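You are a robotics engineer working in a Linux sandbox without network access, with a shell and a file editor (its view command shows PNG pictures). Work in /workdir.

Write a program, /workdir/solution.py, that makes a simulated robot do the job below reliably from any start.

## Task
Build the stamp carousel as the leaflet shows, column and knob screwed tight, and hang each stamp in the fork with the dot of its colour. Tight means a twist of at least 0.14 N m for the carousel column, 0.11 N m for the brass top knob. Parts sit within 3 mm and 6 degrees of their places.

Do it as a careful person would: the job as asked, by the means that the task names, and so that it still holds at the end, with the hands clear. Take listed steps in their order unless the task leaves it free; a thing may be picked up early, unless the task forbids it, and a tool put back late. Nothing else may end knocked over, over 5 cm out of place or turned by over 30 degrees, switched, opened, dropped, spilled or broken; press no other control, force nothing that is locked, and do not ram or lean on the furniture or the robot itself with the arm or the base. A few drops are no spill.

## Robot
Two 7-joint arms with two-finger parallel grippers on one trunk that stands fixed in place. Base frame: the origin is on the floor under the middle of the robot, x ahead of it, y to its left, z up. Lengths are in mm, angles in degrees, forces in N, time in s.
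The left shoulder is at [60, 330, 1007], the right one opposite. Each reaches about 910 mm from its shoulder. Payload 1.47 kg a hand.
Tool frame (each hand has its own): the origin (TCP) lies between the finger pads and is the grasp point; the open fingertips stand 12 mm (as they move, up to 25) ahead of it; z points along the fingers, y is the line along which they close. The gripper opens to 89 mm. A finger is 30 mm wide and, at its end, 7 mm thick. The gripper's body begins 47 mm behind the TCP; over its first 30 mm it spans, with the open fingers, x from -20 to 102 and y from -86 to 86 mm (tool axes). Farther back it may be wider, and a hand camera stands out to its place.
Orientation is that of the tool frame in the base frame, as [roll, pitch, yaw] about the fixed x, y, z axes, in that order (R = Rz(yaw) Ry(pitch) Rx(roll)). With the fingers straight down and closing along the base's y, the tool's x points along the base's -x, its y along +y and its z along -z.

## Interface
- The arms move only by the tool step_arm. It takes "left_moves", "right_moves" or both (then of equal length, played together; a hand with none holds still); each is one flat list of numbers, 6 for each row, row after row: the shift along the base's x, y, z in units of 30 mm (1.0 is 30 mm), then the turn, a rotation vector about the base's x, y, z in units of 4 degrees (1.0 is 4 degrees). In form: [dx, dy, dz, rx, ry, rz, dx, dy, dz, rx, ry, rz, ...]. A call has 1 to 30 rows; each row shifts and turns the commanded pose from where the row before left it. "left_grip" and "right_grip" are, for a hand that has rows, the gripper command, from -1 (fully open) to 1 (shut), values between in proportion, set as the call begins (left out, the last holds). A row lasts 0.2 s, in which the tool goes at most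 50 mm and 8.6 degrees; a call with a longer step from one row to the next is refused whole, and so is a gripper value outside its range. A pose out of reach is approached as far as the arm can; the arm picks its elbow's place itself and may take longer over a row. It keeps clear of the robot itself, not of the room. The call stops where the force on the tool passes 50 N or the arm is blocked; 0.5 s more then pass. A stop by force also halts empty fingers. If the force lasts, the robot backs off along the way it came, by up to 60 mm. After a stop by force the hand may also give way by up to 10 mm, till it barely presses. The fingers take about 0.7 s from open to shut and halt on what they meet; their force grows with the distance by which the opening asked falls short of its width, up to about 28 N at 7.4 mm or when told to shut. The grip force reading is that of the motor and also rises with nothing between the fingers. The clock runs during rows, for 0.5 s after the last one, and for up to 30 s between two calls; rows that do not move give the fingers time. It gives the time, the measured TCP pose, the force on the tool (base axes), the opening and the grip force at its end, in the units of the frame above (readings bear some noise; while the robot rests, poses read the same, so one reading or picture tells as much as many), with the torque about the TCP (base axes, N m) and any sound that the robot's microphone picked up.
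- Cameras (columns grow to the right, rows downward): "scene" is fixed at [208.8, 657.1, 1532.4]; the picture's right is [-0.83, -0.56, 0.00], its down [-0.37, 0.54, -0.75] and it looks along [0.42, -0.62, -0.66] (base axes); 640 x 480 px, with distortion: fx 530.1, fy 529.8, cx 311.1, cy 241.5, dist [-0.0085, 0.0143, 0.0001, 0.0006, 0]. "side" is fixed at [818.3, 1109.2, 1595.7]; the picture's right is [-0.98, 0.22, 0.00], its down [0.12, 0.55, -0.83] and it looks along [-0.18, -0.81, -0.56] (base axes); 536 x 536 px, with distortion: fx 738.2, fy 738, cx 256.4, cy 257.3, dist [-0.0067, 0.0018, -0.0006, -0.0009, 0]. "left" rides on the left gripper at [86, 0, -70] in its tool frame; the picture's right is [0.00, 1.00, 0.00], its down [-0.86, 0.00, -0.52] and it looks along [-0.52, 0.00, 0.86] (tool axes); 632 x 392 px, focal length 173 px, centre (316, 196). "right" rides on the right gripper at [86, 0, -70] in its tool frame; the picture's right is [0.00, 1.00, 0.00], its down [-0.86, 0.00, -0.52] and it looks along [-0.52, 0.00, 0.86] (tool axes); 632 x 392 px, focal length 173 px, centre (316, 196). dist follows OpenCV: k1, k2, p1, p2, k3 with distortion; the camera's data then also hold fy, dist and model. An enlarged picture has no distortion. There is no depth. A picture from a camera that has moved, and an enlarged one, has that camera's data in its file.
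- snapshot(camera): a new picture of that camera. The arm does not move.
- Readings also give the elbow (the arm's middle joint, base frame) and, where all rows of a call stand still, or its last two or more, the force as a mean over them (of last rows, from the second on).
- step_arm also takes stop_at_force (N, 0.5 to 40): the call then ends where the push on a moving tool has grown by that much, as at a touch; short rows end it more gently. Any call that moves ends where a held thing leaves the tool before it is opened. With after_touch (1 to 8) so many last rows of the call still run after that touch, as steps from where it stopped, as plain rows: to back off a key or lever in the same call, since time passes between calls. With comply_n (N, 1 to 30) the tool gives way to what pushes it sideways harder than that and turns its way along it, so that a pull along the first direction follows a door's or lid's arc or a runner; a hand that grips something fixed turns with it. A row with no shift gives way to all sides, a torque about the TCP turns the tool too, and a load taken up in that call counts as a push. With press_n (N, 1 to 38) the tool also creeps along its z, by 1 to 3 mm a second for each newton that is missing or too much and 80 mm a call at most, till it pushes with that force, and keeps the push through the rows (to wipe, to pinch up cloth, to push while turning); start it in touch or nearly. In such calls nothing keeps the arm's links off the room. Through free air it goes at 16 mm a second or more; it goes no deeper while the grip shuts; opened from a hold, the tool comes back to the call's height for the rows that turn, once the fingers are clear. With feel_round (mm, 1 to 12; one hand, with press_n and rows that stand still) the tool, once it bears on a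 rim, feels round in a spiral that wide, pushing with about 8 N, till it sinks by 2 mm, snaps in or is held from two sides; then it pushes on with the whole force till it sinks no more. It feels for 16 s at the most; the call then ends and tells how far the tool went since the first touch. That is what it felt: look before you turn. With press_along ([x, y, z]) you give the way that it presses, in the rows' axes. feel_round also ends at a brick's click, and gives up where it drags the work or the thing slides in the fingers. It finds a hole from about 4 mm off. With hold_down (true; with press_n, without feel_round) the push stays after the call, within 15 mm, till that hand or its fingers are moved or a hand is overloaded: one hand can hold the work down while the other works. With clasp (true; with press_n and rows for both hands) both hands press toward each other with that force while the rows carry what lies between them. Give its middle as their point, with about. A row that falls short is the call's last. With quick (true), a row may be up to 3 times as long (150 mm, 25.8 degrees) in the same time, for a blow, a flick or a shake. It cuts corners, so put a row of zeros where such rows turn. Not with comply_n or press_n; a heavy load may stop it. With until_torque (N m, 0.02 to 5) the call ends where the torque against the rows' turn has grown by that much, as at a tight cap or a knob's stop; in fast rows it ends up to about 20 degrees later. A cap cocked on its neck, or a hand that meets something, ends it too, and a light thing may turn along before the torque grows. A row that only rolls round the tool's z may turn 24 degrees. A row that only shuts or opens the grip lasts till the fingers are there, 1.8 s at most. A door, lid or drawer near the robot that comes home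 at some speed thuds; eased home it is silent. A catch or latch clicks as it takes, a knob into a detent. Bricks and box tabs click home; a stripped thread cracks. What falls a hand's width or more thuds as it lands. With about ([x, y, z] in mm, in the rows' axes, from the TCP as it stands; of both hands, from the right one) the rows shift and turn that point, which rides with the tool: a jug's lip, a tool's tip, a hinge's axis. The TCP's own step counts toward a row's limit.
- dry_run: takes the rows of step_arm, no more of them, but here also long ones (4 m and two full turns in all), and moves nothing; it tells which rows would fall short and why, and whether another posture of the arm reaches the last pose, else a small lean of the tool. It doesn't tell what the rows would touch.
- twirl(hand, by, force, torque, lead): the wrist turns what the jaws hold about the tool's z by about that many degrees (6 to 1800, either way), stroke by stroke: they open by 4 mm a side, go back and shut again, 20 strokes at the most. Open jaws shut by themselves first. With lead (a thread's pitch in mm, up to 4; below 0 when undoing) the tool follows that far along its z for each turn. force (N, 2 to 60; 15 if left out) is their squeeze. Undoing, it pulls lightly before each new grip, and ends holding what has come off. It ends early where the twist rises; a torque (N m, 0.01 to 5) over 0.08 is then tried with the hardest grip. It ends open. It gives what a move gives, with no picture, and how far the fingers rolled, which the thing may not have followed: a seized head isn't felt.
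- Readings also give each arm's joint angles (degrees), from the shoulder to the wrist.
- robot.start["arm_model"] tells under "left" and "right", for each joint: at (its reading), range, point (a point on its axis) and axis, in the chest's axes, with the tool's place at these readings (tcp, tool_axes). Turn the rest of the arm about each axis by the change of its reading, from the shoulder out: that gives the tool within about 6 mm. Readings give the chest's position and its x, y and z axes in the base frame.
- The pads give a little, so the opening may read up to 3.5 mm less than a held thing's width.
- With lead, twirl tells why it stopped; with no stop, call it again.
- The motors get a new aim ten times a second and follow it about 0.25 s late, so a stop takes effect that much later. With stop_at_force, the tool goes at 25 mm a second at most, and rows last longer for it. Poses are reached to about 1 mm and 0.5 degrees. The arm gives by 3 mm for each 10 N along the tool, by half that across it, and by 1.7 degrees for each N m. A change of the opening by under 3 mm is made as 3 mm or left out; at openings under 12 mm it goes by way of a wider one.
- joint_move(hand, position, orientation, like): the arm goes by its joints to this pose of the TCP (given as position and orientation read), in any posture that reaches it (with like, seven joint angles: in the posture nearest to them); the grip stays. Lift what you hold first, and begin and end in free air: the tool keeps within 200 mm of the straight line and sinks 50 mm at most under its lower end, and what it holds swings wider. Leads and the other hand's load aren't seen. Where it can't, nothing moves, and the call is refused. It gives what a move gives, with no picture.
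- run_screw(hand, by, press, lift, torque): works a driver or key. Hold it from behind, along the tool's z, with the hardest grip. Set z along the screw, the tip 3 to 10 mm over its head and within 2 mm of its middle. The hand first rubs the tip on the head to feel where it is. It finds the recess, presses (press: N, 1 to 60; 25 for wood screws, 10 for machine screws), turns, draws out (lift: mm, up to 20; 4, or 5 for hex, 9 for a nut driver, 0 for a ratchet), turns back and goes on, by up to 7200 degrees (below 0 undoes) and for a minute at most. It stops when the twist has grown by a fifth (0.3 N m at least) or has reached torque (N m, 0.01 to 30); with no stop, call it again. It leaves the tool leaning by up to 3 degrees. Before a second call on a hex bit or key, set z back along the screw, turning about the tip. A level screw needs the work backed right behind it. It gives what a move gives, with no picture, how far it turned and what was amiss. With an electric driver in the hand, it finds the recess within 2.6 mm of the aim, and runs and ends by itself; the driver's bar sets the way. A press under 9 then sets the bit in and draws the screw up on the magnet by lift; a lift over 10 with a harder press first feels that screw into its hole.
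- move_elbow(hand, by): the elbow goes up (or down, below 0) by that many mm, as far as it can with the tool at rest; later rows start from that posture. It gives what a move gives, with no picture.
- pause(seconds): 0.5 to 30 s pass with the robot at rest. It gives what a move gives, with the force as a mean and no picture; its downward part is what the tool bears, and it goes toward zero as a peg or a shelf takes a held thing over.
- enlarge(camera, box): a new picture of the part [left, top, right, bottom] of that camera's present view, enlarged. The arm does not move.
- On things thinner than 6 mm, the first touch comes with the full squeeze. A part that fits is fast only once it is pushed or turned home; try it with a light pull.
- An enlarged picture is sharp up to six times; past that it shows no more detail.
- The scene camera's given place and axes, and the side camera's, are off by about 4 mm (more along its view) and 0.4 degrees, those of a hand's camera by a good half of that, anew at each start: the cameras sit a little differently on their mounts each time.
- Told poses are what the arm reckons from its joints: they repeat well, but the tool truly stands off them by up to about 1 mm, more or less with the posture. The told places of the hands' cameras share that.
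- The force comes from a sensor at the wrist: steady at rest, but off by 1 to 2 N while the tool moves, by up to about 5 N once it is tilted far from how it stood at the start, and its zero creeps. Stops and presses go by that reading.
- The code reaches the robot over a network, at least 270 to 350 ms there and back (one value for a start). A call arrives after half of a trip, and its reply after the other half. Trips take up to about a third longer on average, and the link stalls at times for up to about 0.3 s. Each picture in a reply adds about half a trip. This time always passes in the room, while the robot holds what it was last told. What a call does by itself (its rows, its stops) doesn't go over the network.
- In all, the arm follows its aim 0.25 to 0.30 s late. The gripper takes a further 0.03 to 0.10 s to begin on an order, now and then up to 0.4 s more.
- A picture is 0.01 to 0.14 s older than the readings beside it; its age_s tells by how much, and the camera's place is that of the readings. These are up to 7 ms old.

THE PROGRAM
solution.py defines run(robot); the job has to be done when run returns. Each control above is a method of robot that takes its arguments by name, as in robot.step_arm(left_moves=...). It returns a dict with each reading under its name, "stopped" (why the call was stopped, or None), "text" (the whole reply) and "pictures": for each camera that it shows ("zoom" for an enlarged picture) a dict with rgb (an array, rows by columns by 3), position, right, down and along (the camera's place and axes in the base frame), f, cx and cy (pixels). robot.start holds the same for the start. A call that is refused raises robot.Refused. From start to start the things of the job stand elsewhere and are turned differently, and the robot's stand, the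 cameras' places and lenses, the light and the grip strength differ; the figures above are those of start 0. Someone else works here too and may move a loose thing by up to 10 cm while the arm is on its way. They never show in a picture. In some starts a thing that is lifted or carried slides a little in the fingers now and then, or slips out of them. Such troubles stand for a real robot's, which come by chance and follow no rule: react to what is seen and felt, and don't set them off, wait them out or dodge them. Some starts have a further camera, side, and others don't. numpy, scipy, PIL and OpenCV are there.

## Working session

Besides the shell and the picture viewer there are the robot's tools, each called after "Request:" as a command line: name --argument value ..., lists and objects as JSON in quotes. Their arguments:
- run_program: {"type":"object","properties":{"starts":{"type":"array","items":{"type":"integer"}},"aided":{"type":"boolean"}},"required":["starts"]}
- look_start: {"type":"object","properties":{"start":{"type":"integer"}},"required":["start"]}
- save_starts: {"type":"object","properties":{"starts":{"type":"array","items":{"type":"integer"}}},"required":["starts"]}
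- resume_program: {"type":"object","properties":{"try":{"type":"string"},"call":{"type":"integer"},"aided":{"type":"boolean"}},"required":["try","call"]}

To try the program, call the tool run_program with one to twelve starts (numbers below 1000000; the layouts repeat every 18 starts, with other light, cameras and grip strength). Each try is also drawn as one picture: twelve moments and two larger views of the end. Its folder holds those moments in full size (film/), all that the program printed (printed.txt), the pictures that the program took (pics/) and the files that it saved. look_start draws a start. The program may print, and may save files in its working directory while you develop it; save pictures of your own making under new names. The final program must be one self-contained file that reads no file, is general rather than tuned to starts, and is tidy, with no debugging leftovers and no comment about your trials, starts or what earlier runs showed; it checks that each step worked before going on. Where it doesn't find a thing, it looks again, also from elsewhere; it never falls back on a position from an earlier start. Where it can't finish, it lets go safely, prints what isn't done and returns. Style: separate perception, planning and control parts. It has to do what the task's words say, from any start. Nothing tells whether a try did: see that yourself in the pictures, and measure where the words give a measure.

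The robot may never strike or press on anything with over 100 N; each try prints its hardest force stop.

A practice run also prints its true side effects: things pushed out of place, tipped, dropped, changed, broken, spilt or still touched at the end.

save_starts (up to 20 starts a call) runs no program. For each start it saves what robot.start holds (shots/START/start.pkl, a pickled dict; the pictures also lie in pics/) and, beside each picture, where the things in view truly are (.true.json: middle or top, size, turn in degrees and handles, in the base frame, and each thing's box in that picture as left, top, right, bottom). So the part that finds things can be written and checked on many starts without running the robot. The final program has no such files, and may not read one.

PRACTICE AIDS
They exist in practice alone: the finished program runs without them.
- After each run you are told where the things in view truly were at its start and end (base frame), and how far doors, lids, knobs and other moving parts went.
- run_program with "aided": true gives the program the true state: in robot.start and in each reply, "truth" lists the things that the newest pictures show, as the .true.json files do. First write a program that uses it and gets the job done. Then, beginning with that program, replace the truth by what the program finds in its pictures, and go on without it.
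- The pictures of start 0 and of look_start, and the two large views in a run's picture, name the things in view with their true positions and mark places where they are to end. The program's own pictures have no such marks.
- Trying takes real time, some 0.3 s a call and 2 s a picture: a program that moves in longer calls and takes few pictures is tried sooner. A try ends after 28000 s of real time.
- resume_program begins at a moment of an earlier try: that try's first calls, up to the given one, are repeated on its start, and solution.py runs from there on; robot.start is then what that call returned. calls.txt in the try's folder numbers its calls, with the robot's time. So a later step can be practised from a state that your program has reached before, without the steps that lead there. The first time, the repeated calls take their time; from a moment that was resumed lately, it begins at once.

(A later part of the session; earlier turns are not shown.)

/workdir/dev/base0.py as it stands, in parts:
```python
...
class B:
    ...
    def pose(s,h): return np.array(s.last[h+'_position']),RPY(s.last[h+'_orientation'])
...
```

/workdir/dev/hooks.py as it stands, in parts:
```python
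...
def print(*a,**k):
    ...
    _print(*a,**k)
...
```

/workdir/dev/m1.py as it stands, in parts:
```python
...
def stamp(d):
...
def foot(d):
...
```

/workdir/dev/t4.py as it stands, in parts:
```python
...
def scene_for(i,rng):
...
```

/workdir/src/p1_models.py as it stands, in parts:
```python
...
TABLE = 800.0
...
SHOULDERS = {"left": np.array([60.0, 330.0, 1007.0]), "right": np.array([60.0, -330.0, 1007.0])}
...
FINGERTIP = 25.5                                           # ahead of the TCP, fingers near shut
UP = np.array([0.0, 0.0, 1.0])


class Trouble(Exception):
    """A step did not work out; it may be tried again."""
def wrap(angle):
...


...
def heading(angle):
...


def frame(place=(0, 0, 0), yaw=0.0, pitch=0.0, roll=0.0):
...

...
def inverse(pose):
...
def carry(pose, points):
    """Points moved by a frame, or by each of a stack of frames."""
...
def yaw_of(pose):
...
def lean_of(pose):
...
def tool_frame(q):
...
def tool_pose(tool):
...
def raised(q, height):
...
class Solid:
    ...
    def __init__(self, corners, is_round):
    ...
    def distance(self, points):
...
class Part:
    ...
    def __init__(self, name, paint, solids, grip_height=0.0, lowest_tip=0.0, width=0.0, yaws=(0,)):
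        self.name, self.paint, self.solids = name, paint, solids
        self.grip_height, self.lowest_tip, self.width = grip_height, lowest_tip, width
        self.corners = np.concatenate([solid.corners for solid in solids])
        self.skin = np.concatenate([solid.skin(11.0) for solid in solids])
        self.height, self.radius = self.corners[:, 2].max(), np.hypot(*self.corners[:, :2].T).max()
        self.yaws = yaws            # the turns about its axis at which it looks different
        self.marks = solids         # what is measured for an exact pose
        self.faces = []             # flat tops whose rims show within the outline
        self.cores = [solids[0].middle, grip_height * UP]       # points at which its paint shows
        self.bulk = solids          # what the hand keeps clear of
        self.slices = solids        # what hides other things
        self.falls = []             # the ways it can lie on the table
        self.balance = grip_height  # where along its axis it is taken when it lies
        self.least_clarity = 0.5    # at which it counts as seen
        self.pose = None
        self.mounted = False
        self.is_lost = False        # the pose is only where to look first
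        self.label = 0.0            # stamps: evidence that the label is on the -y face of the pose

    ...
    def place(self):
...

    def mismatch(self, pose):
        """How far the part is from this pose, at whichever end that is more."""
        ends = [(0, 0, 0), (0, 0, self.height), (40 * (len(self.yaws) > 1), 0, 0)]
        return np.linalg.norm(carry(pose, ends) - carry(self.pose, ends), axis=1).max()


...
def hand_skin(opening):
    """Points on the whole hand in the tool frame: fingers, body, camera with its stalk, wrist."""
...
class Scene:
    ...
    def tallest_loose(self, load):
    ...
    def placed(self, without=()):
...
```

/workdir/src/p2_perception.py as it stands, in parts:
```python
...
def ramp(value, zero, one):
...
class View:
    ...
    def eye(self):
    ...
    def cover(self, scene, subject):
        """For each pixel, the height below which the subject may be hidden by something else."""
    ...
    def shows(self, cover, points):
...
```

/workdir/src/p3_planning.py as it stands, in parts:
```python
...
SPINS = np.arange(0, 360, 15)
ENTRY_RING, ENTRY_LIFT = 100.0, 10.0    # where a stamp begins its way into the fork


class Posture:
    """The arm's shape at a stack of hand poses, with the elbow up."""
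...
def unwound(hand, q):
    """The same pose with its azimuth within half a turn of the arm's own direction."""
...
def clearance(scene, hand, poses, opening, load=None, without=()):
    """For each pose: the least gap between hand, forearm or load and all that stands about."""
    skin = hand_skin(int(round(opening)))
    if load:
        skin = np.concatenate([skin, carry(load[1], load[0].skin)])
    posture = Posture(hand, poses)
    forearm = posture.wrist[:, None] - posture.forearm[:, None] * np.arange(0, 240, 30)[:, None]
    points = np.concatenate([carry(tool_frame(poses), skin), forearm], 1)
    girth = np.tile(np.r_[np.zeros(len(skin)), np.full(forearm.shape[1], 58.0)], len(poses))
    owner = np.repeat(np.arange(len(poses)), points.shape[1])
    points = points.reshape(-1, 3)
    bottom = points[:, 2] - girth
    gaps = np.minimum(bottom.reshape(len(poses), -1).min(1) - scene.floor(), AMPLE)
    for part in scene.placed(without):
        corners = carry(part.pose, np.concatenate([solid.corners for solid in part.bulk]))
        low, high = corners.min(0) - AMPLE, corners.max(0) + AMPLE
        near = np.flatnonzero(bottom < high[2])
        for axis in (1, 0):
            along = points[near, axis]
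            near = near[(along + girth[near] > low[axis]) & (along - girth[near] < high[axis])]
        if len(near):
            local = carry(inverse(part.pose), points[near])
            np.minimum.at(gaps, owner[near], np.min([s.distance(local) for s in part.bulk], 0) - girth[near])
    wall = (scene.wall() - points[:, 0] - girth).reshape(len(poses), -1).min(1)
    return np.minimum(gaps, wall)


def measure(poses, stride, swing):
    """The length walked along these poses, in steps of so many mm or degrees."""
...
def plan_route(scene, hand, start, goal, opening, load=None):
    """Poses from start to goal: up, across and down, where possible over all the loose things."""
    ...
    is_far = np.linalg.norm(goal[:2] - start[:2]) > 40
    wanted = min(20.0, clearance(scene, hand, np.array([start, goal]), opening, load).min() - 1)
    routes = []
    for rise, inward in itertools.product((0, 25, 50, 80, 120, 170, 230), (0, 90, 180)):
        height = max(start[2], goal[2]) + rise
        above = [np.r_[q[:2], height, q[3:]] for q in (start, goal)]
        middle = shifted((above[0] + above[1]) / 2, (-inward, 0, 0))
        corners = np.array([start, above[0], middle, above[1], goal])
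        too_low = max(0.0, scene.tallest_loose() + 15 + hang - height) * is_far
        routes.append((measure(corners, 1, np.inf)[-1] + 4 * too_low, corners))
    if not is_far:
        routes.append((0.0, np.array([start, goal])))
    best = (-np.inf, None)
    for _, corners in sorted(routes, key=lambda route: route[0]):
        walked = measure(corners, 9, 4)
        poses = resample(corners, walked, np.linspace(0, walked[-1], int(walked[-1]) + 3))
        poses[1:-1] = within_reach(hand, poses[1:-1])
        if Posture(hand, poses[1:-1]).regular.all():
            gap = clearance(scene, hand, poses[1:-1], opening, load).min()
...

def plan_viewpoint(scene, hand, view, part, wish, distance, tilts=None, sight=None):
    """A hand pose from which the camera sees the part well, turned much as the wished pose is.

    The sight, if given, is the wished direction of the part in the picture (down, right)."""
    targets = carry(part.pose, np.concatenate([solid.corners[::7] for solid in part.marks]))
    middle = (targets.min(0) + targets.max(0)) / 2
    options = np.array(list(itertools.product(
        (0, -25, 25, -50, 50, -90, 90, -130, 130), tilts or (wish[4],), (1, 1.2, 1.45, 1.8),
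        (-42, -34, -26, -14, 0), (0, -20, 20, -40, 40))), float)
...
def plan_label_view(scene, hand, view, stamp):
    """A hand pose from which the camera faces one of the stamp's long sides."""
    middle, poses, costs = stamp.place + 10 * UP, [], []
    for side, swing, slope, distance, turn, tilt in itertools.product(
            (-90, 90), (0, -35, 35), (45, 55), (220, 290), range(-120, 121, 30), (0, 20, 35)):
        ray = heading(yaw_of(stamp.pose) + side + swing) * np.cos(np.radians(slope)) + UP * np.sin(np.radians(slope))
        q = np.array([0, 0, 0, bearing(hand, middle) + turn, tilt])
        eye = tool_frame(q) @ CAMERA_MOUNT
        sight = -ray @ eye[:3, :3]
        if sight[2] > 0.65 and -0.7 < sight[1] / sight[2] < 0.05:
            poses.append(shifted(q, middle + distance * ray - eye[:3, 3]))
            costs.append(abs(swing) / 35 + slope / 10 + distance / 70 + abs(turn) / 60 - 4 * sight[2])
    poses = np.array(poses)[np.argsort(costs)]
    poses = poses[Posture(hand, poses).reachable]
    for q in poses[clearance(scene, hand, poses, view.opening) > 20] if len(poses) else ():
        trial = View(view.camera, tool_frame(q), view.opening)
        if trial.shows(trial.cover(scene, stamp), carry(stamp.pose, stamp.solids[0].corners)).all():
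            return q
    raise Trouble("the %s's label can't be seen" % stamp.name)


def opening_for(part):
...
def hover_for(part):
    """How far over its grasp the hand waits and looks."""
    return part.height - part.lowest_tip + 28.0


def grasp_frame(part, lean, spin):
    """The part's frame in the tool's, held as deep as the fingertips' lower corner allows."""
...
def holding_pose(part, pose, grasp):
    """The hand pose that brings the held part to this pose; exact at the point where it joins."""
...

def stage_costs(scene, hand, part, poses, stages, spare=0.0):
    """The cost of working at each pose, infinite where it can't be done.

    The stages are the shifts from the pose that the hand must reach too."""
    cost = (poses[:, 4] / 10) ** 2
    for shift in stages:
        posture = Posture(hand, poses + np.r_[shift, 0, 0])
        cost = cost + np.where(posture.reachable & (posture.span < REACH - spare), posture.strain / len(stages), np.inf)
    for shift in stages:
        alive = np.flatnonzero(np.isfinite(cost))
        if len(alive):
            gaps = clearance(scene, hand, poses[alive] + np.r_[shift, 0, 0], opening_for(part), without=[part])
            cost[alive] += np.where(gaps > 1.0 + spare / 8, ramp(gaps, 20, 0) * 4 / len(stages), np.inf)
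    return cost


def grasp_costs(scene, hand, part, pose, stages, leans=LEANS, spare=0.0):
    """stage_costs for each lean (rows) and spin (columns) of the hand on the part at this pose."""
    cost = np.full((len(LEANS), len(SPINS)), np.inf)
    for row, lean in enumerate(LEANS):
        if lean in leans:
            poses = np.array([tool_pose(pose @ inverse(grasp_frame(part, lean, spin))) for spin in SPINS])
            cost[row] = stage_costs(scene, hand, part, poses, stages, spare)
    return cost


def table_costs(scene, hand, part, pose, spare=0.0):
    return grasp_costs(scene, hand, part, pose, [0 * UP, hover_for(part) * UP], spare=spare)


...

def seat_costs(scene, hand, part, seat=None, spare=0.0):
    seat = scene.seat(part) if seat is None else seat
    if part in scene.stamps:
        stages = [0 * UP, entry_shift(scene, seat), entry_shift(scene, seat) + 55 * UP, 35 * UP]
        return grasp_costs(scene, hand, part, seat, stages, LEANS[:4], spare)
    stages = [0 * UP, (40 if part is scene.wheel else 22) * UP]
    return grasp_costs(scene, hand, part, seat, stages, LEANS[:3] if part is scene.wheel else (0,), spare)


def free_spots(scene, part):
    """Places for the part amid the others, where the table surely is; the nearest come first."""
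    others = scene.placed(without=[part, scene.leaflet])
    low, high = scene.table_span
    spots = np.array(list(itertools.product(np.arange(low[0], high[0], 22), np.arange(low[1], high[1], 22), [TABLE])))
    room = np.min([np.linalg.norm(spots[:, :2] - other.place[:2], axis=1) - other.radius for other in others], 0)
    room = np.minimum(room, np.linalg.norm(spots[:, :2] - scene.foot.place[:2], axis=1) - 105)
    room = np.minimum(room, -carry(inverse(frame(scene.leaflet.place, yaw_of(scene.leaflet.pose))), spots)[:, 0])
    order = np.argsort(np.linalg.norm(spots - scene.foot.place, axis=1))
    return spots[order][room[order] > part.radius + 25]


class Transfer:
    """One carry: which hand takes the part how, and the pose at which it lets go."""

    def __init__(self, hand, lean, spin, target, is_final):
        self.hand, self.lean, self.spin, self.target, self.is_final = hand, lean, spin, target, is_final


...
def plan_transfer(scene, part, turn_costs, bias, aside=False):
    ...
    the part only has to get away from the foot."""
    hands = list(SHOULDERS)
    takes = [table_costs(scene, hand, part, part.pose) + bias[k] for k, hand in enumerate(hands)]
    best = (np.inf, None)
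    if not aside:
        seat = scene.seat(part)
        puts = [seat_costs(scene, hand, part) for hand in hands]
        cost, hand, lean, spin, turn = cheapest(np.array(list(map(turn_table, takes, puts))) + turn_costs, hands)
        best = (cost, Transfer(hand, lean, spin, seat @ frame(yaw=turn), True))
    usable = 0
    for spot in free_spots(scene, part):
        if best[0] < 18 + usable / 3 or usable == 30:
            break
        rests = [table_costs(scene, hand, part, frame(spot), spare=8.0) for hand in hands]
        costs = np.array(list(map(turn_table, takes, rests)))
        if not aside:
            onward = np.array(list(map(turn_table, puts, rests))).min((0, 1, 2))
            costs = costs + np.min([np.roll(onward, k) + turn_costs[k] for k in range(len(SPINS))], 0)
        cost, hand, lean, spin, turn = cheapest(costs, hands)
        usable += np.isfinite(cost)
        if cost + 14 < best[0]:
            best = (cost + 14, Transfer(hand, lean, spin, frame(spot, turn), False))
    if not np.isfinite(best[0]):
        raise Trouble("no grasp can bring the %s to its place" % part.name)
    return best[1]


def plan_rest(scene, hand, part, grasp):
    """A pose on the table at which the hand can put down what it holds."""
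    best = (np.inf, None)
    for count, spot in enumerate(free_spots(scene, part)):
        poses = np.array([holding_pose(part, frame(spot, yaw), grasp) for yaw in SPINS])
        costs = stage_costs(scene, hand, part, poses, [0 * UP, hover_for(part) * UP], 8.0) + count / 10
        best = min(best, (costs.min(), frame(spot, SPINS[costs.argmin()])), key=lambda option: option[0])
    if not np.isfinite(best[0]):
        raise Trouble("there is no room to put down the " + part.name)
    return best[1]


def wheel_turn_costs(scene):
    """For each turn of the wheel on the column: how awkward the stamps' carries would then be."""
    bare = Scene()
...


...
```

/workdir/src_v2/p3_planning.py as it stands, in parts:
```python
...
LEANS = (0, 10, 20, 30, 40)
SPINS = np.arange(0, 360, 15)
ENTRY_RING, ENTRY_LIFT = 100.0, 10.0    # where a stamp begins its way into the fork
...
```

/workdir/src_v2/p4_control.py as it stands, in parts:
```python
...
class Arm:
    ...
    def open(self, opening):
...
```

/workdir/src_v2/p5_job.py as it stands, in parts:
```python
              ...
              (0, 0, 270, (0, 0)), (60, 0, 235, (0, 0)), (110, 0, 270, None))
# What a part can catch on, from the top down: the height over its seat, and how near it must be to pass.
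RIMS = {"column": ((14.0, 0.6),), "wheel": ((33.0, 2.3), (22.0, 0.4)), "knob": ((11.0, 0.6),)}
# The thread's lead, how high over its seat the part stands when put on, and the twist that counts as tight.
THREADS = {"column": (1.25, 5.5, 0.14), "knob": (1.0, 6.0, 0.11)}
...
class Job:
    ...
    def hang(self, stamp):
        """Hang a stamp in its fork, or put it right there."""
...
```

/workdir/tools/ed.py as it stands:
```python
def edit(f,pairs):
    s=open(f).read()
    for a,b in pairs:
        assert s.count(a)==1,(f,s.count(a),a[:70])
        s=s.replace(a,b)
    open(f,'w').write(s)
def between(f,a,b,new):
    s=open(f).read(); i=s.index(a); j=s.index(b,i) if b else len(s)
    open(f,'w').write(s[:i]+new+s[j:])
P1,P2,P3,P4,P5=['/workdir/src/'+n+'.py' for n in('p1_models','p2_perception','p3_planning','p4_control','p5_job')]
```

```bash
cd /workdir && cat > /tmp/e1.py <<'EOF'
exec(open('/workdir/tools/ed.py').read())
edit(P1,[('''    def mismatch(self, pose):''','''    def stance(self):
        """Which of its ways of resting on the table the part is in."""
        return min([UPRIGHT, *self.falls], key=lambda stance: abs(lean_of(stance) - lean_of(self.pose)))

    def sinkage(self, width):
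        """How far the part has slid down, at least, if the fingers hold it where it is only this wide."""
        radii, heights = np.hypot(*self.corners[:, :2].T), self.corners[:, 2]
        return heights[(heights > self.grip_height) & (radii < width / 2 + 2)].min(initial=self.height) - self.lowest_tip

    def mismatch(self, pose):'''),
('''UP = np.array([0.0, 0.0, 1.0])
''','''UP, UPRIGHT = np.array([0.0, 0.0, 1.0]), np.eye(4)
''')])

edit(P3,[
('''        too_low = max(0.0, scene.tallest_loose() + 15 + hang - height) * is_far
        routes.append((measure(corners, 1, np.inf)[-1] + 4 * too_low, corners))
''','''        too_low = max(0.0, scene.tallest_loose(load) + 15 + hang - height) * is_far
        off_table = max(0.0, scene.table_span[0][0] - middle[0]) if load else 0.0
        routes.append((measure(corners, 1, np.inf)[-1] + 4 * (too_low + off_table), corners))
'''),
('''        if trial.shows(trial.cover(scene, stamp), carry(stamp.pose, stamp.solids[0].corners)).all():
''','''        if trial.shows(trial.cover(scene, stamp), carry(stamp.pose, stamp.corners)).all():
'''),
('''    return part.height - part.lowest_tip + 28.0
''','''    return 55.0 if part.pose is not None and part.is_fallen else part.height - part.lowest_tip + 28.0
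'''),
('''def stage_costs(scene, hand, part, poses, stages, spare=0.0):
    """The cost of working at each pose, infinite where it can't be done.

    The stages are the shifts from the pose that the hand must reach too."""
''','''def stage_costs(scene, hand, part, poses, stages, spare=0.0, caution=0.0):
    """The cost of working at each pose, infinite where it can't be done.

    The stages are the shifts from the pose that the hand must reach too. Spare is reach kept in
    reserve, caution the cost of a close shave."""
'''),
('''            cost[alive] += np.where(gaps > 1.0 + spare / 8, ramp(gaps, 20, 0) * 4 / len(stages), np.inf)
''','''            tightness = 4 * ramp(gaps, 20, 0) / len(stages) + caution * ramp(gaps, 7, 1)
            cost[alive] += np.where(gaps > 1.0 + spare / 8, tightness, np.inf)
'''),
('''def grasp_costs(scene, hand, part, pose, stages, leans=LEANS, spare=0.0):''','''def grasp_costs(scene, hand, part, pose, stages, leans, **options):'''),
('''stage_costs(scene, hand, part, poses, stages, spare)
    return cost''','''stage_costs(scene, hand, part, poses, stages, **options)
    return cost'''),
('''[0 * UP, hover_for(part) * UP], spare=spare)''','''[0 * UP, hover_for(part) * UP], LEANS, spare=spare, caution=25)'''),
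('''def seat_costs(scene, hand, part, seat=None, spare=0.0):
    seat = scene.seat(part) if seat is None else seat
''','''def seat_costs(scene, hand, part):
    seat = scene.seat(part)
'''),
('''seat, stages, LEANS[:4], spare)''','''seat, stages, LEANS[:4])'''),
('''    stages = [0 * UP, (40 if part is scene.wheel else 22) * UP]
    return grasp_costs(scene, hand, part, seat, stages, LEANS[:3] if part is scene.wheel else (0,), spare)
''','''    stages = [0 * UP, (RIMS[part.name][0][0] + 12) * UP]
    return grasp_costs(scene, hand, part, seat, stages, LEANS[:3] if part is scene.wheel else (0,))
'''),
('''def free_spots(scene, part):
    """Places for the part amid the others, where the table surely is; the nearest come first."""
''','''def free_spots(scene, part, near, radius):
    """Places of this radius amid the other things, where the table surely is; the nearest come first."""
'''),
('''    order = np.argsort(np.linalg.norm(spots - scene.foot.place, axis=1))
    return spots[order][room[order] > part.radius + 25]
''','''    order = np.argsort(np.linalg.norm(spots - near, axis=1))
    return spots[order][room[order] > radius + 25]
'''),
('''    def __init__(self, hand, lean, spin, target, is_final):
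        self.hand, self.lean, self.spin, self.target, self.is_final = hand, lean, spin, target, is_final
''','''    def __init__(self, hand, grasp, target, is_final=False):
        self.hand, self.grasp, self.target, self.is_final = hand, grasp, target, is_final
'''),
('''Transfer(hand, lean, spin, seat @ frame(yaw=turn), True)''','''Transfer(hand, grasp_frame(part, lean, spin), seat @ frame(yaw=turn), True)'''),
('''Transfer(hand, lean, spin, frame(spot, turn), False)''','''Transfer(hand, grasp_frame(part, lean, spin), frame(spot, turn))'''),
('''    for spot in free_spots(scene, part):
        if best''','''    for spot in free_spots(scene, part, scene.foot.place, part.radius):
        if best'''),
('''ENTRY_RING, ENTRY_LIFT = 100.0, 10.0    # where a stamp begins its way into the fork
''','''ENTRY_RING, ENTRY_LIFT = 100.0, 10.0    # where a stamp begins its way into the fork
# What a part can catch on, from the top down: the height over its seat, and how near it must be to pass.
RIMS = {"column": ((14.0, 0.6),), "wheel": ((33.0, 2.3), (22.0, 0.4)), "knob": ((11.0, 0.6),)}
'''),
])
between(P3,'def plan_rest(','def wheel_turn_costs','''def rests(scene, hand, part, grasp, tilt, near, azimuths=SPINS):
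    """(cost, pose) pairs for putting down the held part with the hand at this tilt; the best come first."""
    stance = tool_frame((0, 0, 0, 0, tilt)) @ grasp
    stance = frame(-carry(stance, part.balance * UP) * (1, 1, 0) - carry(stance, part.corners)[:, 2].min() * UP) @ stance
    radius, found = np.hypot(*carry(stance, part.corners)[:, :2].T).max(), []
    for spot in free_spots(scene, part, near, radius):
        targets = [frame(spot, azimuth) @ stance for azimuth in azimuths]
        poses = np.array([tool_pose(target @ inverse(grasp)) for target in targets])
        costs = stage_costs(scene, hand, part, poses, [0 * UP, 60 * UP], 8.0, 10) + np.linalg.norm(spot - near) / 25
        if np.isfinite(costs.min()):
            found.append((costs.min(), targets[costs.argmin()]))
        if len(found) == 12:
            break
    return sorted(found, key=lambda option: option[0])


def plan_rest(scene, hand, q, part, grasp):
    """A pose on the table near the hand at which it can put down what it holds, upright if possible."""
    for tilt in (tool_pose(inverse(grasp))[4], q[4]):
        for _, target in rests(scene, hand, part, grasp, tilt, q[:3] * (1, 1, 0) + TABLE * UP):
            return target
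    raise Trouble("there is no room to put down the " + part.name)


def lying_grasps(scene, hand, part):
    """(cost, hand pose) pairs for taking a fallen part across its axis; the best come first."""
    middle, along = carry(part.pose, part.balance * UP), np.degrees(np.arctan2(part.pose[1, 2], part.pose[0, 2]))
    azimuths = SPINS[::2] if lean_of(part.pose) > 150 else (along, along + 180)
    options = np.array(list(itertools.product(azimuths, range(-45, 71, 5), (0, 4, 8), (4, 6, 9))), float)
    azimuth, tilt, aside, depth = options.T
    poses = np.c_[np.zeros((len(options), 3)), azimuth, tilt]
    held = np.c_[-np.sign(tilt) * aside, 0 * aside, FINGERTIP - depth]
    poses[:, :3] = middle - np.einsum("nij,nj->ni", tool_frame(poses)[:, :3, :3], held)
    costs = stage_costs(scene, hand, part, poses, [0 * UP, hover_for(part) * UP], caution=10) + aside / 4 + 24 / depth
    over_table = carry(tool_frame(poses), hand_skin(int(part.width)))[..., 2].min(1) > TABLE + 1.5
    return [(costs[k], poses[k]) for k in np.argsort(costs) if np.isfinite(costs[k]) and over_table[k]]


def plan_righting(scene, part, bias):
    """The next carry of a fallen part: the hand tips it by a quarter turn toward upright. Where no hand
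    can, it is laid down again, out in the open and crosswise to the arm."""
    options, tip = [], min(lean_of(part.pose), 100 if lean_of(part.pose) < 150 else 90)
    for hand in SHOULDERS:
        for cost, q in lying_grasps(scene, hand, part):
            cost += bias.get(hand, 0.0)
            senses = (-1, 1) if lean_of(part.pose) > 150 else (np.sign(heading(q[3]) @ part.pose[:3, 2]),)
            tilts = [q[4] + sense * tip for sense in senses]
            options += [(cost + (tilt / 10) ** 2, hand, q, tilt, SPINS) for tilt in tilts if -50 < tilt < 76]
            options.append((cost + 200, hand, q, q[4], (-90, 90)))
    failed = set()
    for _, hand, q, tilt, azimuths in sorted(options, key=lambda option: option[0]):
        if (hand, q[3], q[4], tilt) not in failed:
            load = part, inverse(tool_frame(q)) @ part.pose
            for _, target in rests(scene, hand, *load, tilt, part.place, azimuths)[:3]:
                if has_route(scene, hand, raised(q, 40), raised(holding_pose(part, target, load[1]), 30), load):
                    return Transfer(hand, load[1], target)
            failed.add((hand, q[3], q[4], tilt))
    raise Trouble("the fallen %s can't be taken" % part.name)


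''')
edit(P3,[('''def plan_viewpoint(''','''def has_route(scene, hand, start, goal, load):
    try:
        plan_route(scene, hand, unwound(hand, start), goal, load[0].width, load)
    except Trouble:
        return False
    return True


def plan_viewpoint('''),
('''    for part in scene.placed(without):
        corners''','''    for part in scene.placed([*without, load and load[0]]):
        corners''')])
edit(P5,[('''# What a part can catch on, from the top down: the height over its seat, and how near it must be to pass.
RIMS = {"column": ((14.0, 0.6),), "wheel": ((33.0, 2.3), (22.0, 0.4)), "knob": ((11.0, 0.6),)}
''','')])
EOF
python3 /tmp/e1.py
cat > dev/t18.py <<'EOF'
__name__='x'; exec(open('dev/t4.py').read())
for i in map(int,sys.argv[1:]):
    rng=np.random.default_rng(i); S=scene_for(i,rng); out=[]
    for p in [S.column,S.knob,S.knob,S.stamps[0],S.stamps[1],S.stamps[2]]:
        keep=p.pose; 
        while 1:
            st=p.falls[rng.integers(len(p.falls))]; lo,hi=S.table_span; pl=keep[:3,3]+np.r_[rng.normal(0,50,2),0]; yaw=rng.uniform(-180,180); p.pose=frame(pl,yaw)@st
            pts=carry(p.pose,p.skin)
            if min(s.distance(carry(inverse(o.pose),pts)).min() for o in S.placed([p]) for s in o.bulk)>1: break
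        t0=time.time()
        try:
            T=plan_righting(S,p,{}); q0=tool_pose(p.pose@inverse(T.grasp)); q1=tool_pose(T.target@inverse(T.grasp))
            print(i,p.name[:6],pl[:2].round(),'yaw %4d lean %3d'%(yaw,lean_of(p.pose)),T.hand[0],'az/tilt',wrap(q0[3:]).round(),'->',wrap(q1[3:]).round(),q1[:2].round(),'lean %d'%lean_of(T.target),carry(T.grasp,p.balance*UP).round(),'%.1fs'%(time.time()-t0))
        except Trouble as t: print(i,p.name[:6],pl[:2].round(),'yaw %4d lean %3d'%(yaw,lean_of(p.pose)),'TROUBLE','%.1fs'%(time.time()-t0))
        p.pose=keep
EOF
time python3 dev/t18.py 0 1 2 3 4 5
```

```text
0 column [698. 323.] yaw  128 lean  89 l az/tilt [-51.  40.] -> [120. -50.] [731. 283.] lean 0 [-8. -0. 19.] 0.1s
0 knob [745. 414.] yaw  -27 lean  89 l az/tilt [-28.   5.] -> [90.  5.] [675. 265.] lean 89 [-0.  0. 16.] 0.1s
0 knob [755. 461.] yaw   61 lean 180 l az/tilt [0. 5.] -> [90.  5.] [675. 264.] lean 180 [ 0. -0. 21.] 0.7s
0 red st [ 543. -148.] yaw   54 lean  99 l az/tilt [-126.   50.] -> [ 60. -49.] [ 531. -179.] lean 0 [-8.  0. 19.] 0.1s
0 yellow [511.  37.] yaw   79 lean  99 l az/tilt [-100.   50.] -> [-120.  -49.] [511. -37.] lean 0 [-8. -0. 19.] 0.1s
0 green  [ 597. -239.] yaw   -5 lean  99 r az/tilt [ -5. -35.] -> [75. 64.] [ 538. -260.] lean 0 [ 8.  0. 20.] 0.1s
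1 column [687. 287.] yaw  -79 lean  89 TROUBLE 0.1s
1 knob [456. 138.] yaw -122 lean  89 l az/tilt [-122.  -35.] -> [-75.  55.] [460. 280.] lean 0 [ 4.  0. 20.] 0.6s
1 knob [476. 265.] yaw   44 lean 180 l az/tilt [0. 0.] -> [-90.   0.] [465. 262.] lean 180 [ 0. -0. 22.] 1.9s
1 red st [ 819. -234.] yaw -165 lean  88 TROUBLE 0.0s
1 yellow [525. -48.] yaw  -86 lean  88 TROUBLE 0.2s
1 green  [ 607. -175.] yaw    3 lean  99 r az/tilt [  4. -30.] -> [120.  69.] [ 586. -218.] lean 0 [ 8.  0. 19.] 0.1s
2 column [749.  94.] yaw  -81 lean  89 TROUBLE 0.0s
2 knob [744. 150.] yaw  -24 lean  89 l az/tilt [-24.   5.] -> [-90.   5.] [710. 159.] lean 89 [ 0. -0. 16.] 0.0s
2 knob [655. 189.] yaw   47 lean  68 l az/tilt [ 48. -30.] -> [-60.  38.] [615. 170.] lean 0 [ 4. -0. 16.] 0.1s
2 red st [ 670. -408.] yaw -112 lean  99 r az/tilt [67. 55.] -> [-105.  -44.] [ 684. -409.] lean 0 [-8.  0. 16.] 0.1s
2 yellow [ 574. -362.] yaw -142 lean  99 r az/tilt [-142.  -35.] -> [-90.  64.] [ 644. -305.] lean 0 [ 4.  0. 21.] 0.1s
2 green  [ 734. -251.] yaw  125 lean  99 r az/tilt [-54.  50.] -> [105. -49.] [ 749. -309.] lean 0 [-8. -0. 16.] 0.1s
3 column [841. 311.] yaw    6 lean  89 TROUBLE 0.0s
3 knob [565. 278.] yaw   85 lean 180 l az/tilt [60.  0.] -> [-90.   0.] [579. 301.] lean 180 [ 0. -0. 22.] 0.7s
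3 knob [603. 299.] yaw   70 lean 180 l az/tilt [60.  5.] -> [-90.   5.] [579. 303.] lean 180 [ 0. -0. 22.] 0.6s
3 red st [491. -99.] yaw  170 lean  99 l az/tilt [170. -35.] -> [30. 64.] [ 517. -128.] lean 0 [ 8.  0. 19.] 0.1s
3 yellow [ 527. -239.] yaw   30 lean  99 r az/tilt [ 31. -35.] -> [75. 64.] [ 464. -291.] lean 0 [ 8. -0. 19.] 0.1s
3 green  [ 744. -284.] yaw -169 lean  88 TROUBLE 0.0s
4 column [741. 452.] yaw  -25 lean  89 TROUBLE 0.0s
4 knob [650. 211.] yaw  -46 lean  89 l az/tilt [-47.  35.] -> [-90.  35.] [613. 305.] lean 90 [-0.  0. 21.] 0.1s
4 knob [591. 252.] yaw   59 lean 180 l az/tilt [0. 0.] -> [-90.   0.] [613. 271.] lean 180 [ 0. -0. 22.] 1.5s
4 red st [ 642. -220.] yaw    0 lean  88 r az/tilt [0. 5.] -> [90.  5.] [ 569. -214.] lean 88 [ 0. -0. 16.] 0.0s
4 yellow [581.   6.] yaw  -99 lean  88 r az/tilt [81. 40.] -> [165. -48.] [594.  34.] lean 0 [-8.  0. 20.] 0.1s
4 green  [445. -33.] yaw   -2 lean  99 r az/tilt [ -3. -35.] -> [-30.  64.] [375. -26.] lean 0 [ 8.  0. 19.] 0.1s
5 column [679. 115.] yaw   63 lean  89 TROUBLE 0.1s
5 knob [765. 312.] yaw  136 lean  68 l az/tilt [-43.  30.] -> [ 75. -38.] [669. 287.] lean 0 [-4. -0. 16.] 0.1s
5 knob [772. 304.] yaw  133 lean  89 l az/tilt [133. -30.] -> [-90.  60.] [666. 291.] lean 0 [ 0. -0. 20.] 0.6s
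5 red st [ 497. -187.] yaw    1 lean  88 l az/tilt [ 1. 10.] -> [-90.  10.] [ 468. -141.] lean 88 [-0.  0. 20.] 0.1s
5 yellow [ 600. -197.] yaw  110 lean  88 TROUBLE 0.1s
5 green  [ 564. -331.] yaw   71 lean  88 TROUBLE 0.1s
real	0m9.737s
user	0m10.935s
sys	0m0.442s
```

```bash
cd /workdir && cat > dev/t19.py <<'EOF'
__name__='x'; exec(open('dev/t4.py').read())
for i in map(int,sys.argv[1:]):
    rng=np.random.default_rng(i); S=scene_for(i,rng); out=[]
    for p in [S.column,S.knob,S.knob,S.stamps[0],S.stamps[1],S.stamps[2]]:
        keep=p.pose; 
        while 1:
            st=p.falls[rng.integers(len(p.falls))]; lo,hi=S.table_span; pl=keep[:3,3]+np.r_[rng.normal(0,50,2),0]; yaw=rng.uniform(-180,180); p.pose=frame(pl,yaw)@st
            pts=carry(p.pose,p.skin)
            if min(s.distance(carry(inverse(o.pose),pts)).min() for o in S.placed([p]) for s in o.bulk)>1: break
        if not any(lying_grasps(S,h,p) for h in SHOULDERS):
            print(i,p.name,pl[:2].round(),round(yaw),round(lean_of(p.pose)),sorted([(round(np.linalg.norm((o.place-pl)[:2])),o.name[:6]) for o in S.placed([p])])[:2],'leaflet x',S.leaflet.place[:2].round())
            for h in SHOULDERS:
                mid=carry(p.pose,p.balance*UP)
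                for az in (yaw,yaw+180):
                    Q=np.array([[0,0,0,az,t] for t in range(-30,61,15)],float); Q[:,:3]=mid-tool_frame(Q)[:,:3,2]*20
                    P=Posture(h,Q)
                    if P.span.min()<640: print('   ',h[0],round(float(wrap(az))),'span',P.span.round(),'roll',P.wrist_roll.round()[2],'gap',clearance(S,h,Q,opening_for(p),without=[p]).round())
        p.pose=keep
EOF
python3 dev/t19.py 1 2 3 4 5
```

```text
3 green stamp [ 744. -284.] -169 88 [(46, 'blue s'), (196, 'black ')] leaflet x [735.  19.]
    r -169 span [488. 545. 613. 685. 755. 820. 876.] roll 173.0 gap [  -5.   -6.   -8.   -8.  -25.  -80. -119.]
    r 11 span [755. 685. 613. 545. 488. 453. 489.] roll 7.0 gap [-25.  -8.  -8.  -6.  -5.  -4.  -3.]
5 yellow stamp [ 600. -197.] 110 88 [(40, 'red st'), (91, 'purple')] leaflet x [725. -10.]
    l 110 span [571. 620. 682. 747. 812. 872. 924.] roll 155.0 gap [-8. -9. -6. -3. -1. -7. -3.]
    l -70 span [812. 747. 682. 620. 571. 542. 537.] roll 25.0 gap [-2. -3. -6. -9. -8. -7. -5.]
    r 110 span [490. 483. 485. 498. 518. 541. 566.] roll 96.0 gap [-8. -9. -6. -3. -1. -7. -3.]
    r -70 span [518. 498. 485. 483. 490. 503. 520.] roll 84.0 gap [-2. -3. -6. -9. -8. -7. -5.]
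5 green stamp [ 564. -331.] 71 88 [(31, 'black '), (95, 'purple')] leaflet x [725. -10.]
    r 71 span [495. 462. 434. 418. 416. 422. 434.] roll 72.0 gap [-6. -8. -7. -7. -6. -6. -5.]
    r -109 span [416. 418. 434. 462. 495. 529. 563.] roll 108.0 gap [-6. -7. -7. -8. -6. -7. -7.]
```

```bash
cd /workdir && cat > dev/t19.py <<'EOF'
__name__='x'; exec(open('dev/t4.py').read())
for i in map(int,sys.argv[1:]):
    rng=np.random.default_rng(i); S=scene_for(i,rng); out=[]
    for p in [S.column,S.knob,S.knob,S.stamps[0],S.stamps[1],S.stamps[2]]:
        keep=p.pose; 
        while 1:
            st=p.falls[rng.integers(len(p.falls))]; lo,hi=S.table_span; pl=keep[:3,3]+np.r_[rng.normal(0,50,2),0]; yaw=rng.uniform(-180,180); p.pose=frame(pl,yaw)@st
            pts=carry(p.pose,p.skin)
            if min(s.distance(carry(inverse(o.pose),pts)).min() for o in S.placed([p]) for s in o.bulk)>1: break
        try: T=plan_righting(S,p,{}); bad=abs(lean_of(T.target)-lean_of(p.pose))<5
        except Trouble: bad=2
        if bad:
            print(i,bad,p.name,pl[:2].round(),round(yaw),round(lean_of(p.pose)),sorted([(round(np.linalg.norm((o.place-pl)[:2])),o.name[:6]) for o in S.placed([p])])[:1],'spots',len(free_spots(S,p,pl,p.radius)),len(free_spots(S,p,pl,73)))
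            for h in SHOULDERS:
                D={}
                for c,q in lying_grasps(S,h,p): D.setdefault(round(float(wrap(q[3]))),set()).add(int(q[4]))
                if D: print('    ',h,{a:(min(v),max(v)) for a,v in list(D.items())[:3]})
        p.pose=keep
EOF
python3 dev/t19.py 0 1 2 3 4 5
```

```text
0 True knob [745. 414.] -28 90 [(94, 'column')] spots 73 0
     left {-28: (0, 40), 152: (-40, 0)}
0 True knob [755. 461.] 61 180 [(143, 'column')] spots 73 0
     left {0: (5, 15), 30: (5, 15), -30: (5, 15)}
1 2 column [687. 287.] -79 90 [(149, 'leafle')] spots 96 0
     left {-79: (-10, 50), 101: (-35, 10)}
1 True knob [476. 265.] 44 180 [(150, 'foot')] spots 79 0
     left {0: (-15, 15), -30: (-15, 15), 30: (-15, 15)}
     right {60: (5, 15), 30: (5, 15), 90: (10, 15)}
1 2 red stamp [ 819. -234.] -166 88 [(177, 'green ')] spots 44 0
     right {14: (20, 30)}
1 2 yellow stamp [525. -48.] -86 88 [(51, 'purple')] spots 47 0
     left {-86: (20, 45), 94: (-40, -20)}
     right {94: (-40, -20), -86: (20, 60)}
2 2 column [749.  94.] -81 90 [(90, 'knob')] spots 25 0
     left {-81: (15, 65), 99: (-35, -15)}
2 True knob [744. 150.] -24 90 [(98, 'column')] spots 22 0
     left {-24: (5, 30)}
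3 2 column [841. 311.] 6 90 [(262, 'knob')] spots 59 0
     left {6: (30, 35)}
3 True knob [565. 278.] 86 180 [(93, 'wheel')] spots 49 0
     left {60: (-15, 15), -120: (-15, 15), 90: (-15, 15)}
3 True knob [603. 299.] 71 180 [(72, 'column')] spots 49 0
     left {60: (-5, 15), -60: (-5, 15), -120: (-15, 5)}
3 2 green stamp [ 744. -284.] -169 88 [(46, 'blue s')] spots 32 0
4 2 column [741. 452.] -25 90 [(203, 'knob')] spots 85 0
     left {-25: (0, 40), 155: (-35, 0)}
4 True knob [650. 211.] -47 90 [(96, 'leafle')] spots 84 0
     left {-47: (35, 35), 133: (-35, -35)}
4 True knob [591. 252.] 60 180 [(119, 'foot')] spots 84 0
     left {0: (-10, 15), -30: (-10, 15), 30: (-10, 15)}
4 True red stamp [ 642. -220.] 0 88 [(88, 'blue s')] spots 67 8
     left {0: (35, 55), -180: (-40, -35)}
     right {0: (0, 20)}
5 2 column [679. 115.] 64 90 [(116, 'wheel')] spots 53 0
     left {-116: (-30, 15), 64: (-10, 55)}
     right {64: (15, 45), -116: (-30, -15)}
5 True red stamp [ 497. -187.] 1 88 [(64, 'purple')] spots 36 0
     left {1: (-5, 50), -179: (-40, 5)}
     right {1: (-5, 15)}
5 2 yellow stamp [ 600. -197.] 110 88 [(40, 'red st')] spots 37 0
5 2 green stamp [ 564. -331.] 71 88 [(31, 'black ')] spots 41 0
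```

```bash
cd /workdir && cat > /tmp/e2.py <<'EOF'
exec(open('/workdir/tools/ed.py').read())
edit(P1,[('''        self.yaws = yaws            #''','''        self.spine = np.linspace(0, self.height, 4)[:, None] * UP
        self.yaws = yaws            #''')])
between(P3,'def free_spots(','class Transfer','''def room(scene, part, spots):
    """For each spot on the table: how far it is from the other things, and from where stamps will hang."""
    gaps = [np.linalg.norm((spots - scene.foot.place)[..., :2], axis=-1) - 105,
            -carry(inverse(frame(scene.leaflet.place, yaw_of(scene.leaflet.pose))), spots)[..., 0]]
    for other in scene.placed(without=[part, scene.leaflet]):
        gaps += [np.linalg.norm((spots - point)[..., :2], axis=-1) - other.radius
                 for point in carry(other.pose, other.spine)]
    return np.min(gaps, 0)


def free_spots(scene, part, near):
    """Places for the part amid the others, where the table surely is; the nearest come first."""
    low, high = scene.table_span
    spots = np.array(list(itertools.product(np.arange(low[0], high[0], 22), np.arange(low[1], high[1], 22), [TABLE])))
    spots = spots[room(scene, part, spots) > part.radius + 25]
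    return spots[np.argsort(np.linalg.norm(spots - near, axis=1))]


''')
edit(P3,[('free_spots(scene, part, scene.foot.place, part.radius)','free_spots(scene, part, scene.foot.place)')])
between(P3,'def rests(','def plan_rest','''def rests(scene, hand, part, grasp, tilt, near, azimuths=SPINS):
    """Some poses, the best first, at which the held part can be put down with the hand at this tilt."""
    tool = tool_frame((0, 0, 0, 0, tilt))
    bottom = carry(tool @ grasp, part.corners)[:, 2].min()
    drop = max(0.0, bottom + 1 - carry(tool, hand_skin(int(part.width)))[:, 2].min())
    stance = frame((drop - bottom) * UP - carry(tool @ grasp, part.balance * UP) * (1, 1, 0)) @ tool @ grasp
    turns, found = np.array([frame(yaw=azimuth) @ stance for azimuth in azimuths]), []
    for spot in free_spots(scene, part, near) if drop < 6 else ():
        targets = frame(spot) @ turns
        poses = np.array([tool_pose(target @ inverse(grasp)) for target in targets])
        costs = stage_costs(scene, hand, part, poses, [0 * UP, 60 * UP], 8.0, 10) + np.linalg.norm(spot - near) / 25
        costs[room(scene, part, carry(targets, part.spine)).min(1) < part.radius + 15] = np.inf
        found += [(costs[k], targets[k]) for k in np.argsort(costs)[:2] if np.isfinite(costs[k])]
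        if len(found) > 24:
            break
    return [target for _, target in sorted(found, key=lambda option: option[0])]


''')
edit(P3,[('for _, target in rests(scene, hand, part, grasp, tilt, q','for target in rests(scene, hand, part, grasp, tilt, q'),
('for _, target in rests(scene, hand, *load, tilt, part.place, azimuths)[:3]','for target in rests(scene, hand, *load, tilt, part.place, azimuths)[:6]'),
('100 if lean_of(part.pose) < 150 else 90','100 if lean_of(part.pose) < 150 else 70')])
EOF
python3 /tmp/e2.py; python3 dev/t19.py 0 1 2 3 4 5
```

```text
Traceback (most recent call last):
  File "/workdir/dev/t19.py", line 13, in <module>
    print(i,bad,p.name,pl[:2].round(),round(yaw),round(lean_of(p.pose)),sorted([(round(np.linalg.norm((o.place-pl)[:2])),o.name[:6]) for o in S.placed([p])])[:1],'spots',len(free_spots(S,p,pl,p.radius)),len(free_spots(S,p,pl,73)))
                                                                                                                                                                              ~~~~~~~~~~^^^^^^^^^^^^^^^^^
TypeError: free_spots() takes 3 positional arguments but 4 were given
```

```bash
cd /workdir && cat > dev/t19.py <<'EOF'
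__name__='x'; exec(open('dev/t4.py').read())
N=[0,0,0,0]
for i in map(int,sys.argv[1:]):
    rng=np.random.default_rng(i); S=scene_for(i,rng); out=[]
    for p in [S.column,S.column,S.knob,S.knob,S.stamps[0],S.stamps[1],S.stamps[2]]:
        keep=p.pose; 
        while 1:
            st=p.falls[rng.integers(len(p.falls))]; lo,hi=S.table_span; pl=keep[:3,3]+np.r_[rng.normal(0,40,2),0]; yaw=rng.uniform(-180,180); p.pose=frame(pl,yaw)@st
            pts=carry(p.pose,p.skin)
            if min(s.distance(carry(inverse(o.pose),pts)).min() for o in S.placed([p]) for s in o.bulk)>1: break
        seq='%d %s %s'%(i,p.name,pl[:2].round()); t0=time.time()
        for k in range(4):
            seq+=' [%d %d]'%(np.degrees(np.arctan2(p.pose[1,2],p.pose[0,2])),round(lean_of(p.pose)))
            try: T=plan_righting(S,p,{})
            except Trouble:
                seq+=' TROUBLE '+str(sorted([(round(np.linalg.norm((o.place-pl)[:2])),o.name[:6]) for o in S.placed([p])])[:1])
                for h in SHOULDERS:
                    D={}
                    for c,q in lying_grasps(S,h,p): D.setdefault(round(float(wrap(q[3]))),set()).add(int(q[4]))
                    if D: seq+=h+str({a:(min(v),max(v)) for a,v in list(D.items())[:3]})
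                k=3; break
            p.pose=T.target
            if lean_of(p.pose)<5: break
            p.pose=frame(carry(p.pose,p.balance*UP)*(1,1,0)+TABLE*UP,np.degrees(np.arctan2(p.pose[1,2],p.pose[0,2])))@p.stance()
        N[k]+=1
        if k>=2: print(seq,'%.1fs'%(time.time()-t0))
        p.pose=keep
print(N)
EOF
python3 dev/t19.py 0 1 2 3 4 5 6 7 8 & python3 dev/t19.py 9 10 11 12 13 14 15 16 17; wait
```

```text
9 column [697. 167.] [73 90] TROUBLE [(76, 'knob')] 0.3s
9 knob [803. 213.] [101 180] TROUBLE [(119, 'column')] 0.5s
10 column [694. 198.] [-131 90] TROUBLE [(136, 'wheel')] 0.1s
11 column [803. 229.] [43 90] [-89 90] [-89 90] 0.5s
11 column [800. 184.] [103 90] TROUBLE [(143, 'knob')] 0.0s
13 knob [733. 321.] [-90 180] [-75 90] [-90 90] [-90 90] 1.1s
14 knob [827. 357.] [-36 180] [-127 180] [-90 90] [90 90] 1.1s
14 knob [792. 260.] [169 180] [78 180] [-90 90] [90 90] 1.1s
15 knob [801. 203.] [147 180] TROUBLE [(78, 'column')] 0.6s
15 knob [673. 186.] [102 90] [90 90] [90 90] [90 90] 0.4s
16 yellow stamp [ 577. -210.] [145 99] TROUBLE [(43, 'purple')] 0.2s
17 column [733. 350.] [37 90] TROUBLE [(139, 'wheel')] 0.2s
17 knob [ 603. -111.] [176 90] [90 90] [90 90] [90 90] 0.7s
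[33, 17, 1, 12]
0 knob [748. 409.] [-27 90] [89 90] [-90 90] 0.4s
2 column [752.  86.] [-81 90] [-89 90] [-90 90] [-90 90] 0.8s
2 red stamp [ 640. -380.] [138 99] TROUBLE [(34, 'purple')] 0.1s
2 yellow stamp [ 685. -268.] [-33 99] [-89 99] [-90 99] [-90 99] 0.6s
3 yellow stamp [ 629. -241.] [-169 99] TROUBLE [(35, 'green ')] 0.1s
5 knob [794. 232.] [-179 180] TROUBLE [(126, 'column')] 0.4s
5 red stamp [ 549. -230.] [-63 88] TROUBLE [(30, 'purple')] 0.4s
6 knob [651. -89.] [172 180] [89 90] [90 90] [90 90] 1.3s
8 knob [723. 202.] [-17 68] TROUBLE [(45, 'column')] 0.0s
8 yellow stamp [ 681. -197.] [-14 99] [89 99] [89 99] 0.4s
[32, 21, 2, 8]
```

```bash
cd /workdir && cat > dev/t20.py <<'EOF'
__name__='x'; exec(open('dev/t4.py').read())
for i,name,pl,yaw in((17,'knob',(603,-111),176),(2,'column',(752,86),-81),(2,'yellow stamp',(685,-268),-33)):
    S=scene_for(i,np.random.default_rng(i)); p={p.name:p for p in S.parts}[name]; p.pose=frame((*pl,800),yaw)@p.falls[0]
    T=plan_righting(S,p,{}); p.pose=frame(carry(T.target,p.balance*UP)*(1,1,0)+TABLE*UP,np.degrees(np.arctan2(T.target[1,2],T.target[0,2])))@p.stance()
    print(name,p.place,p.pose[:3,2])
    for h in SHOULDERS:
        seen=set()
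        for c,q in lying_grasps(S,h,p):
            t=q[4]+np.sign(heading(q[3])@p.pose[:3,2])*90
            if -50<t<76 and (q[3],q[4]) not in seen:
                seen.add((q[3],q[4])); g=inverse(tool_frame(q))@p.pose; R=rests(S,h,p,g,t,p.place)
                print(' ',h,wrap(q[3:]),t,carry(g,p.balance*UP),len(R),[(round(float(tool_pose(r@inverse(g))[3])),has_route(S,h,raised(q,40),raised(holding_pose(p,r,g),30),(p,g))) for r in R[:6]])
        D={}
        for c,q in lying_grasps(S,h,p): D.setdefault(round(float(wrap(q[3]))),set()).add(int(q[4]))
        print(h,{a:(min(v),max(v)) for a,v in list(D.items())[:3]})
EOF
python3 dev/t20.py
```

```text
knob [ 545. -186.  814.] [-0.  1.  0.]
left {-90: (0, 35), 90: (-5, 0)}
right {90: (-5, 70), -90: (-40, 35)}
column [754. 224. 811.] [ 0. -1.  0.]
left {-90: (15, 65), 90: (-35, -15)}
right {}
yellow stamp [ 599.55 -255.65  810.21] [ 0.68 -0.74  0.03]
left {}
  right [-47.41 -20.  ] 70.0 [-0.  -0.  21.5] 13 [(-90, True), (-90, True), (-75, True), (-105, True), (75, True), (-75, True)]
right {-47: (-20, 35), 133: (0, 25)}
```

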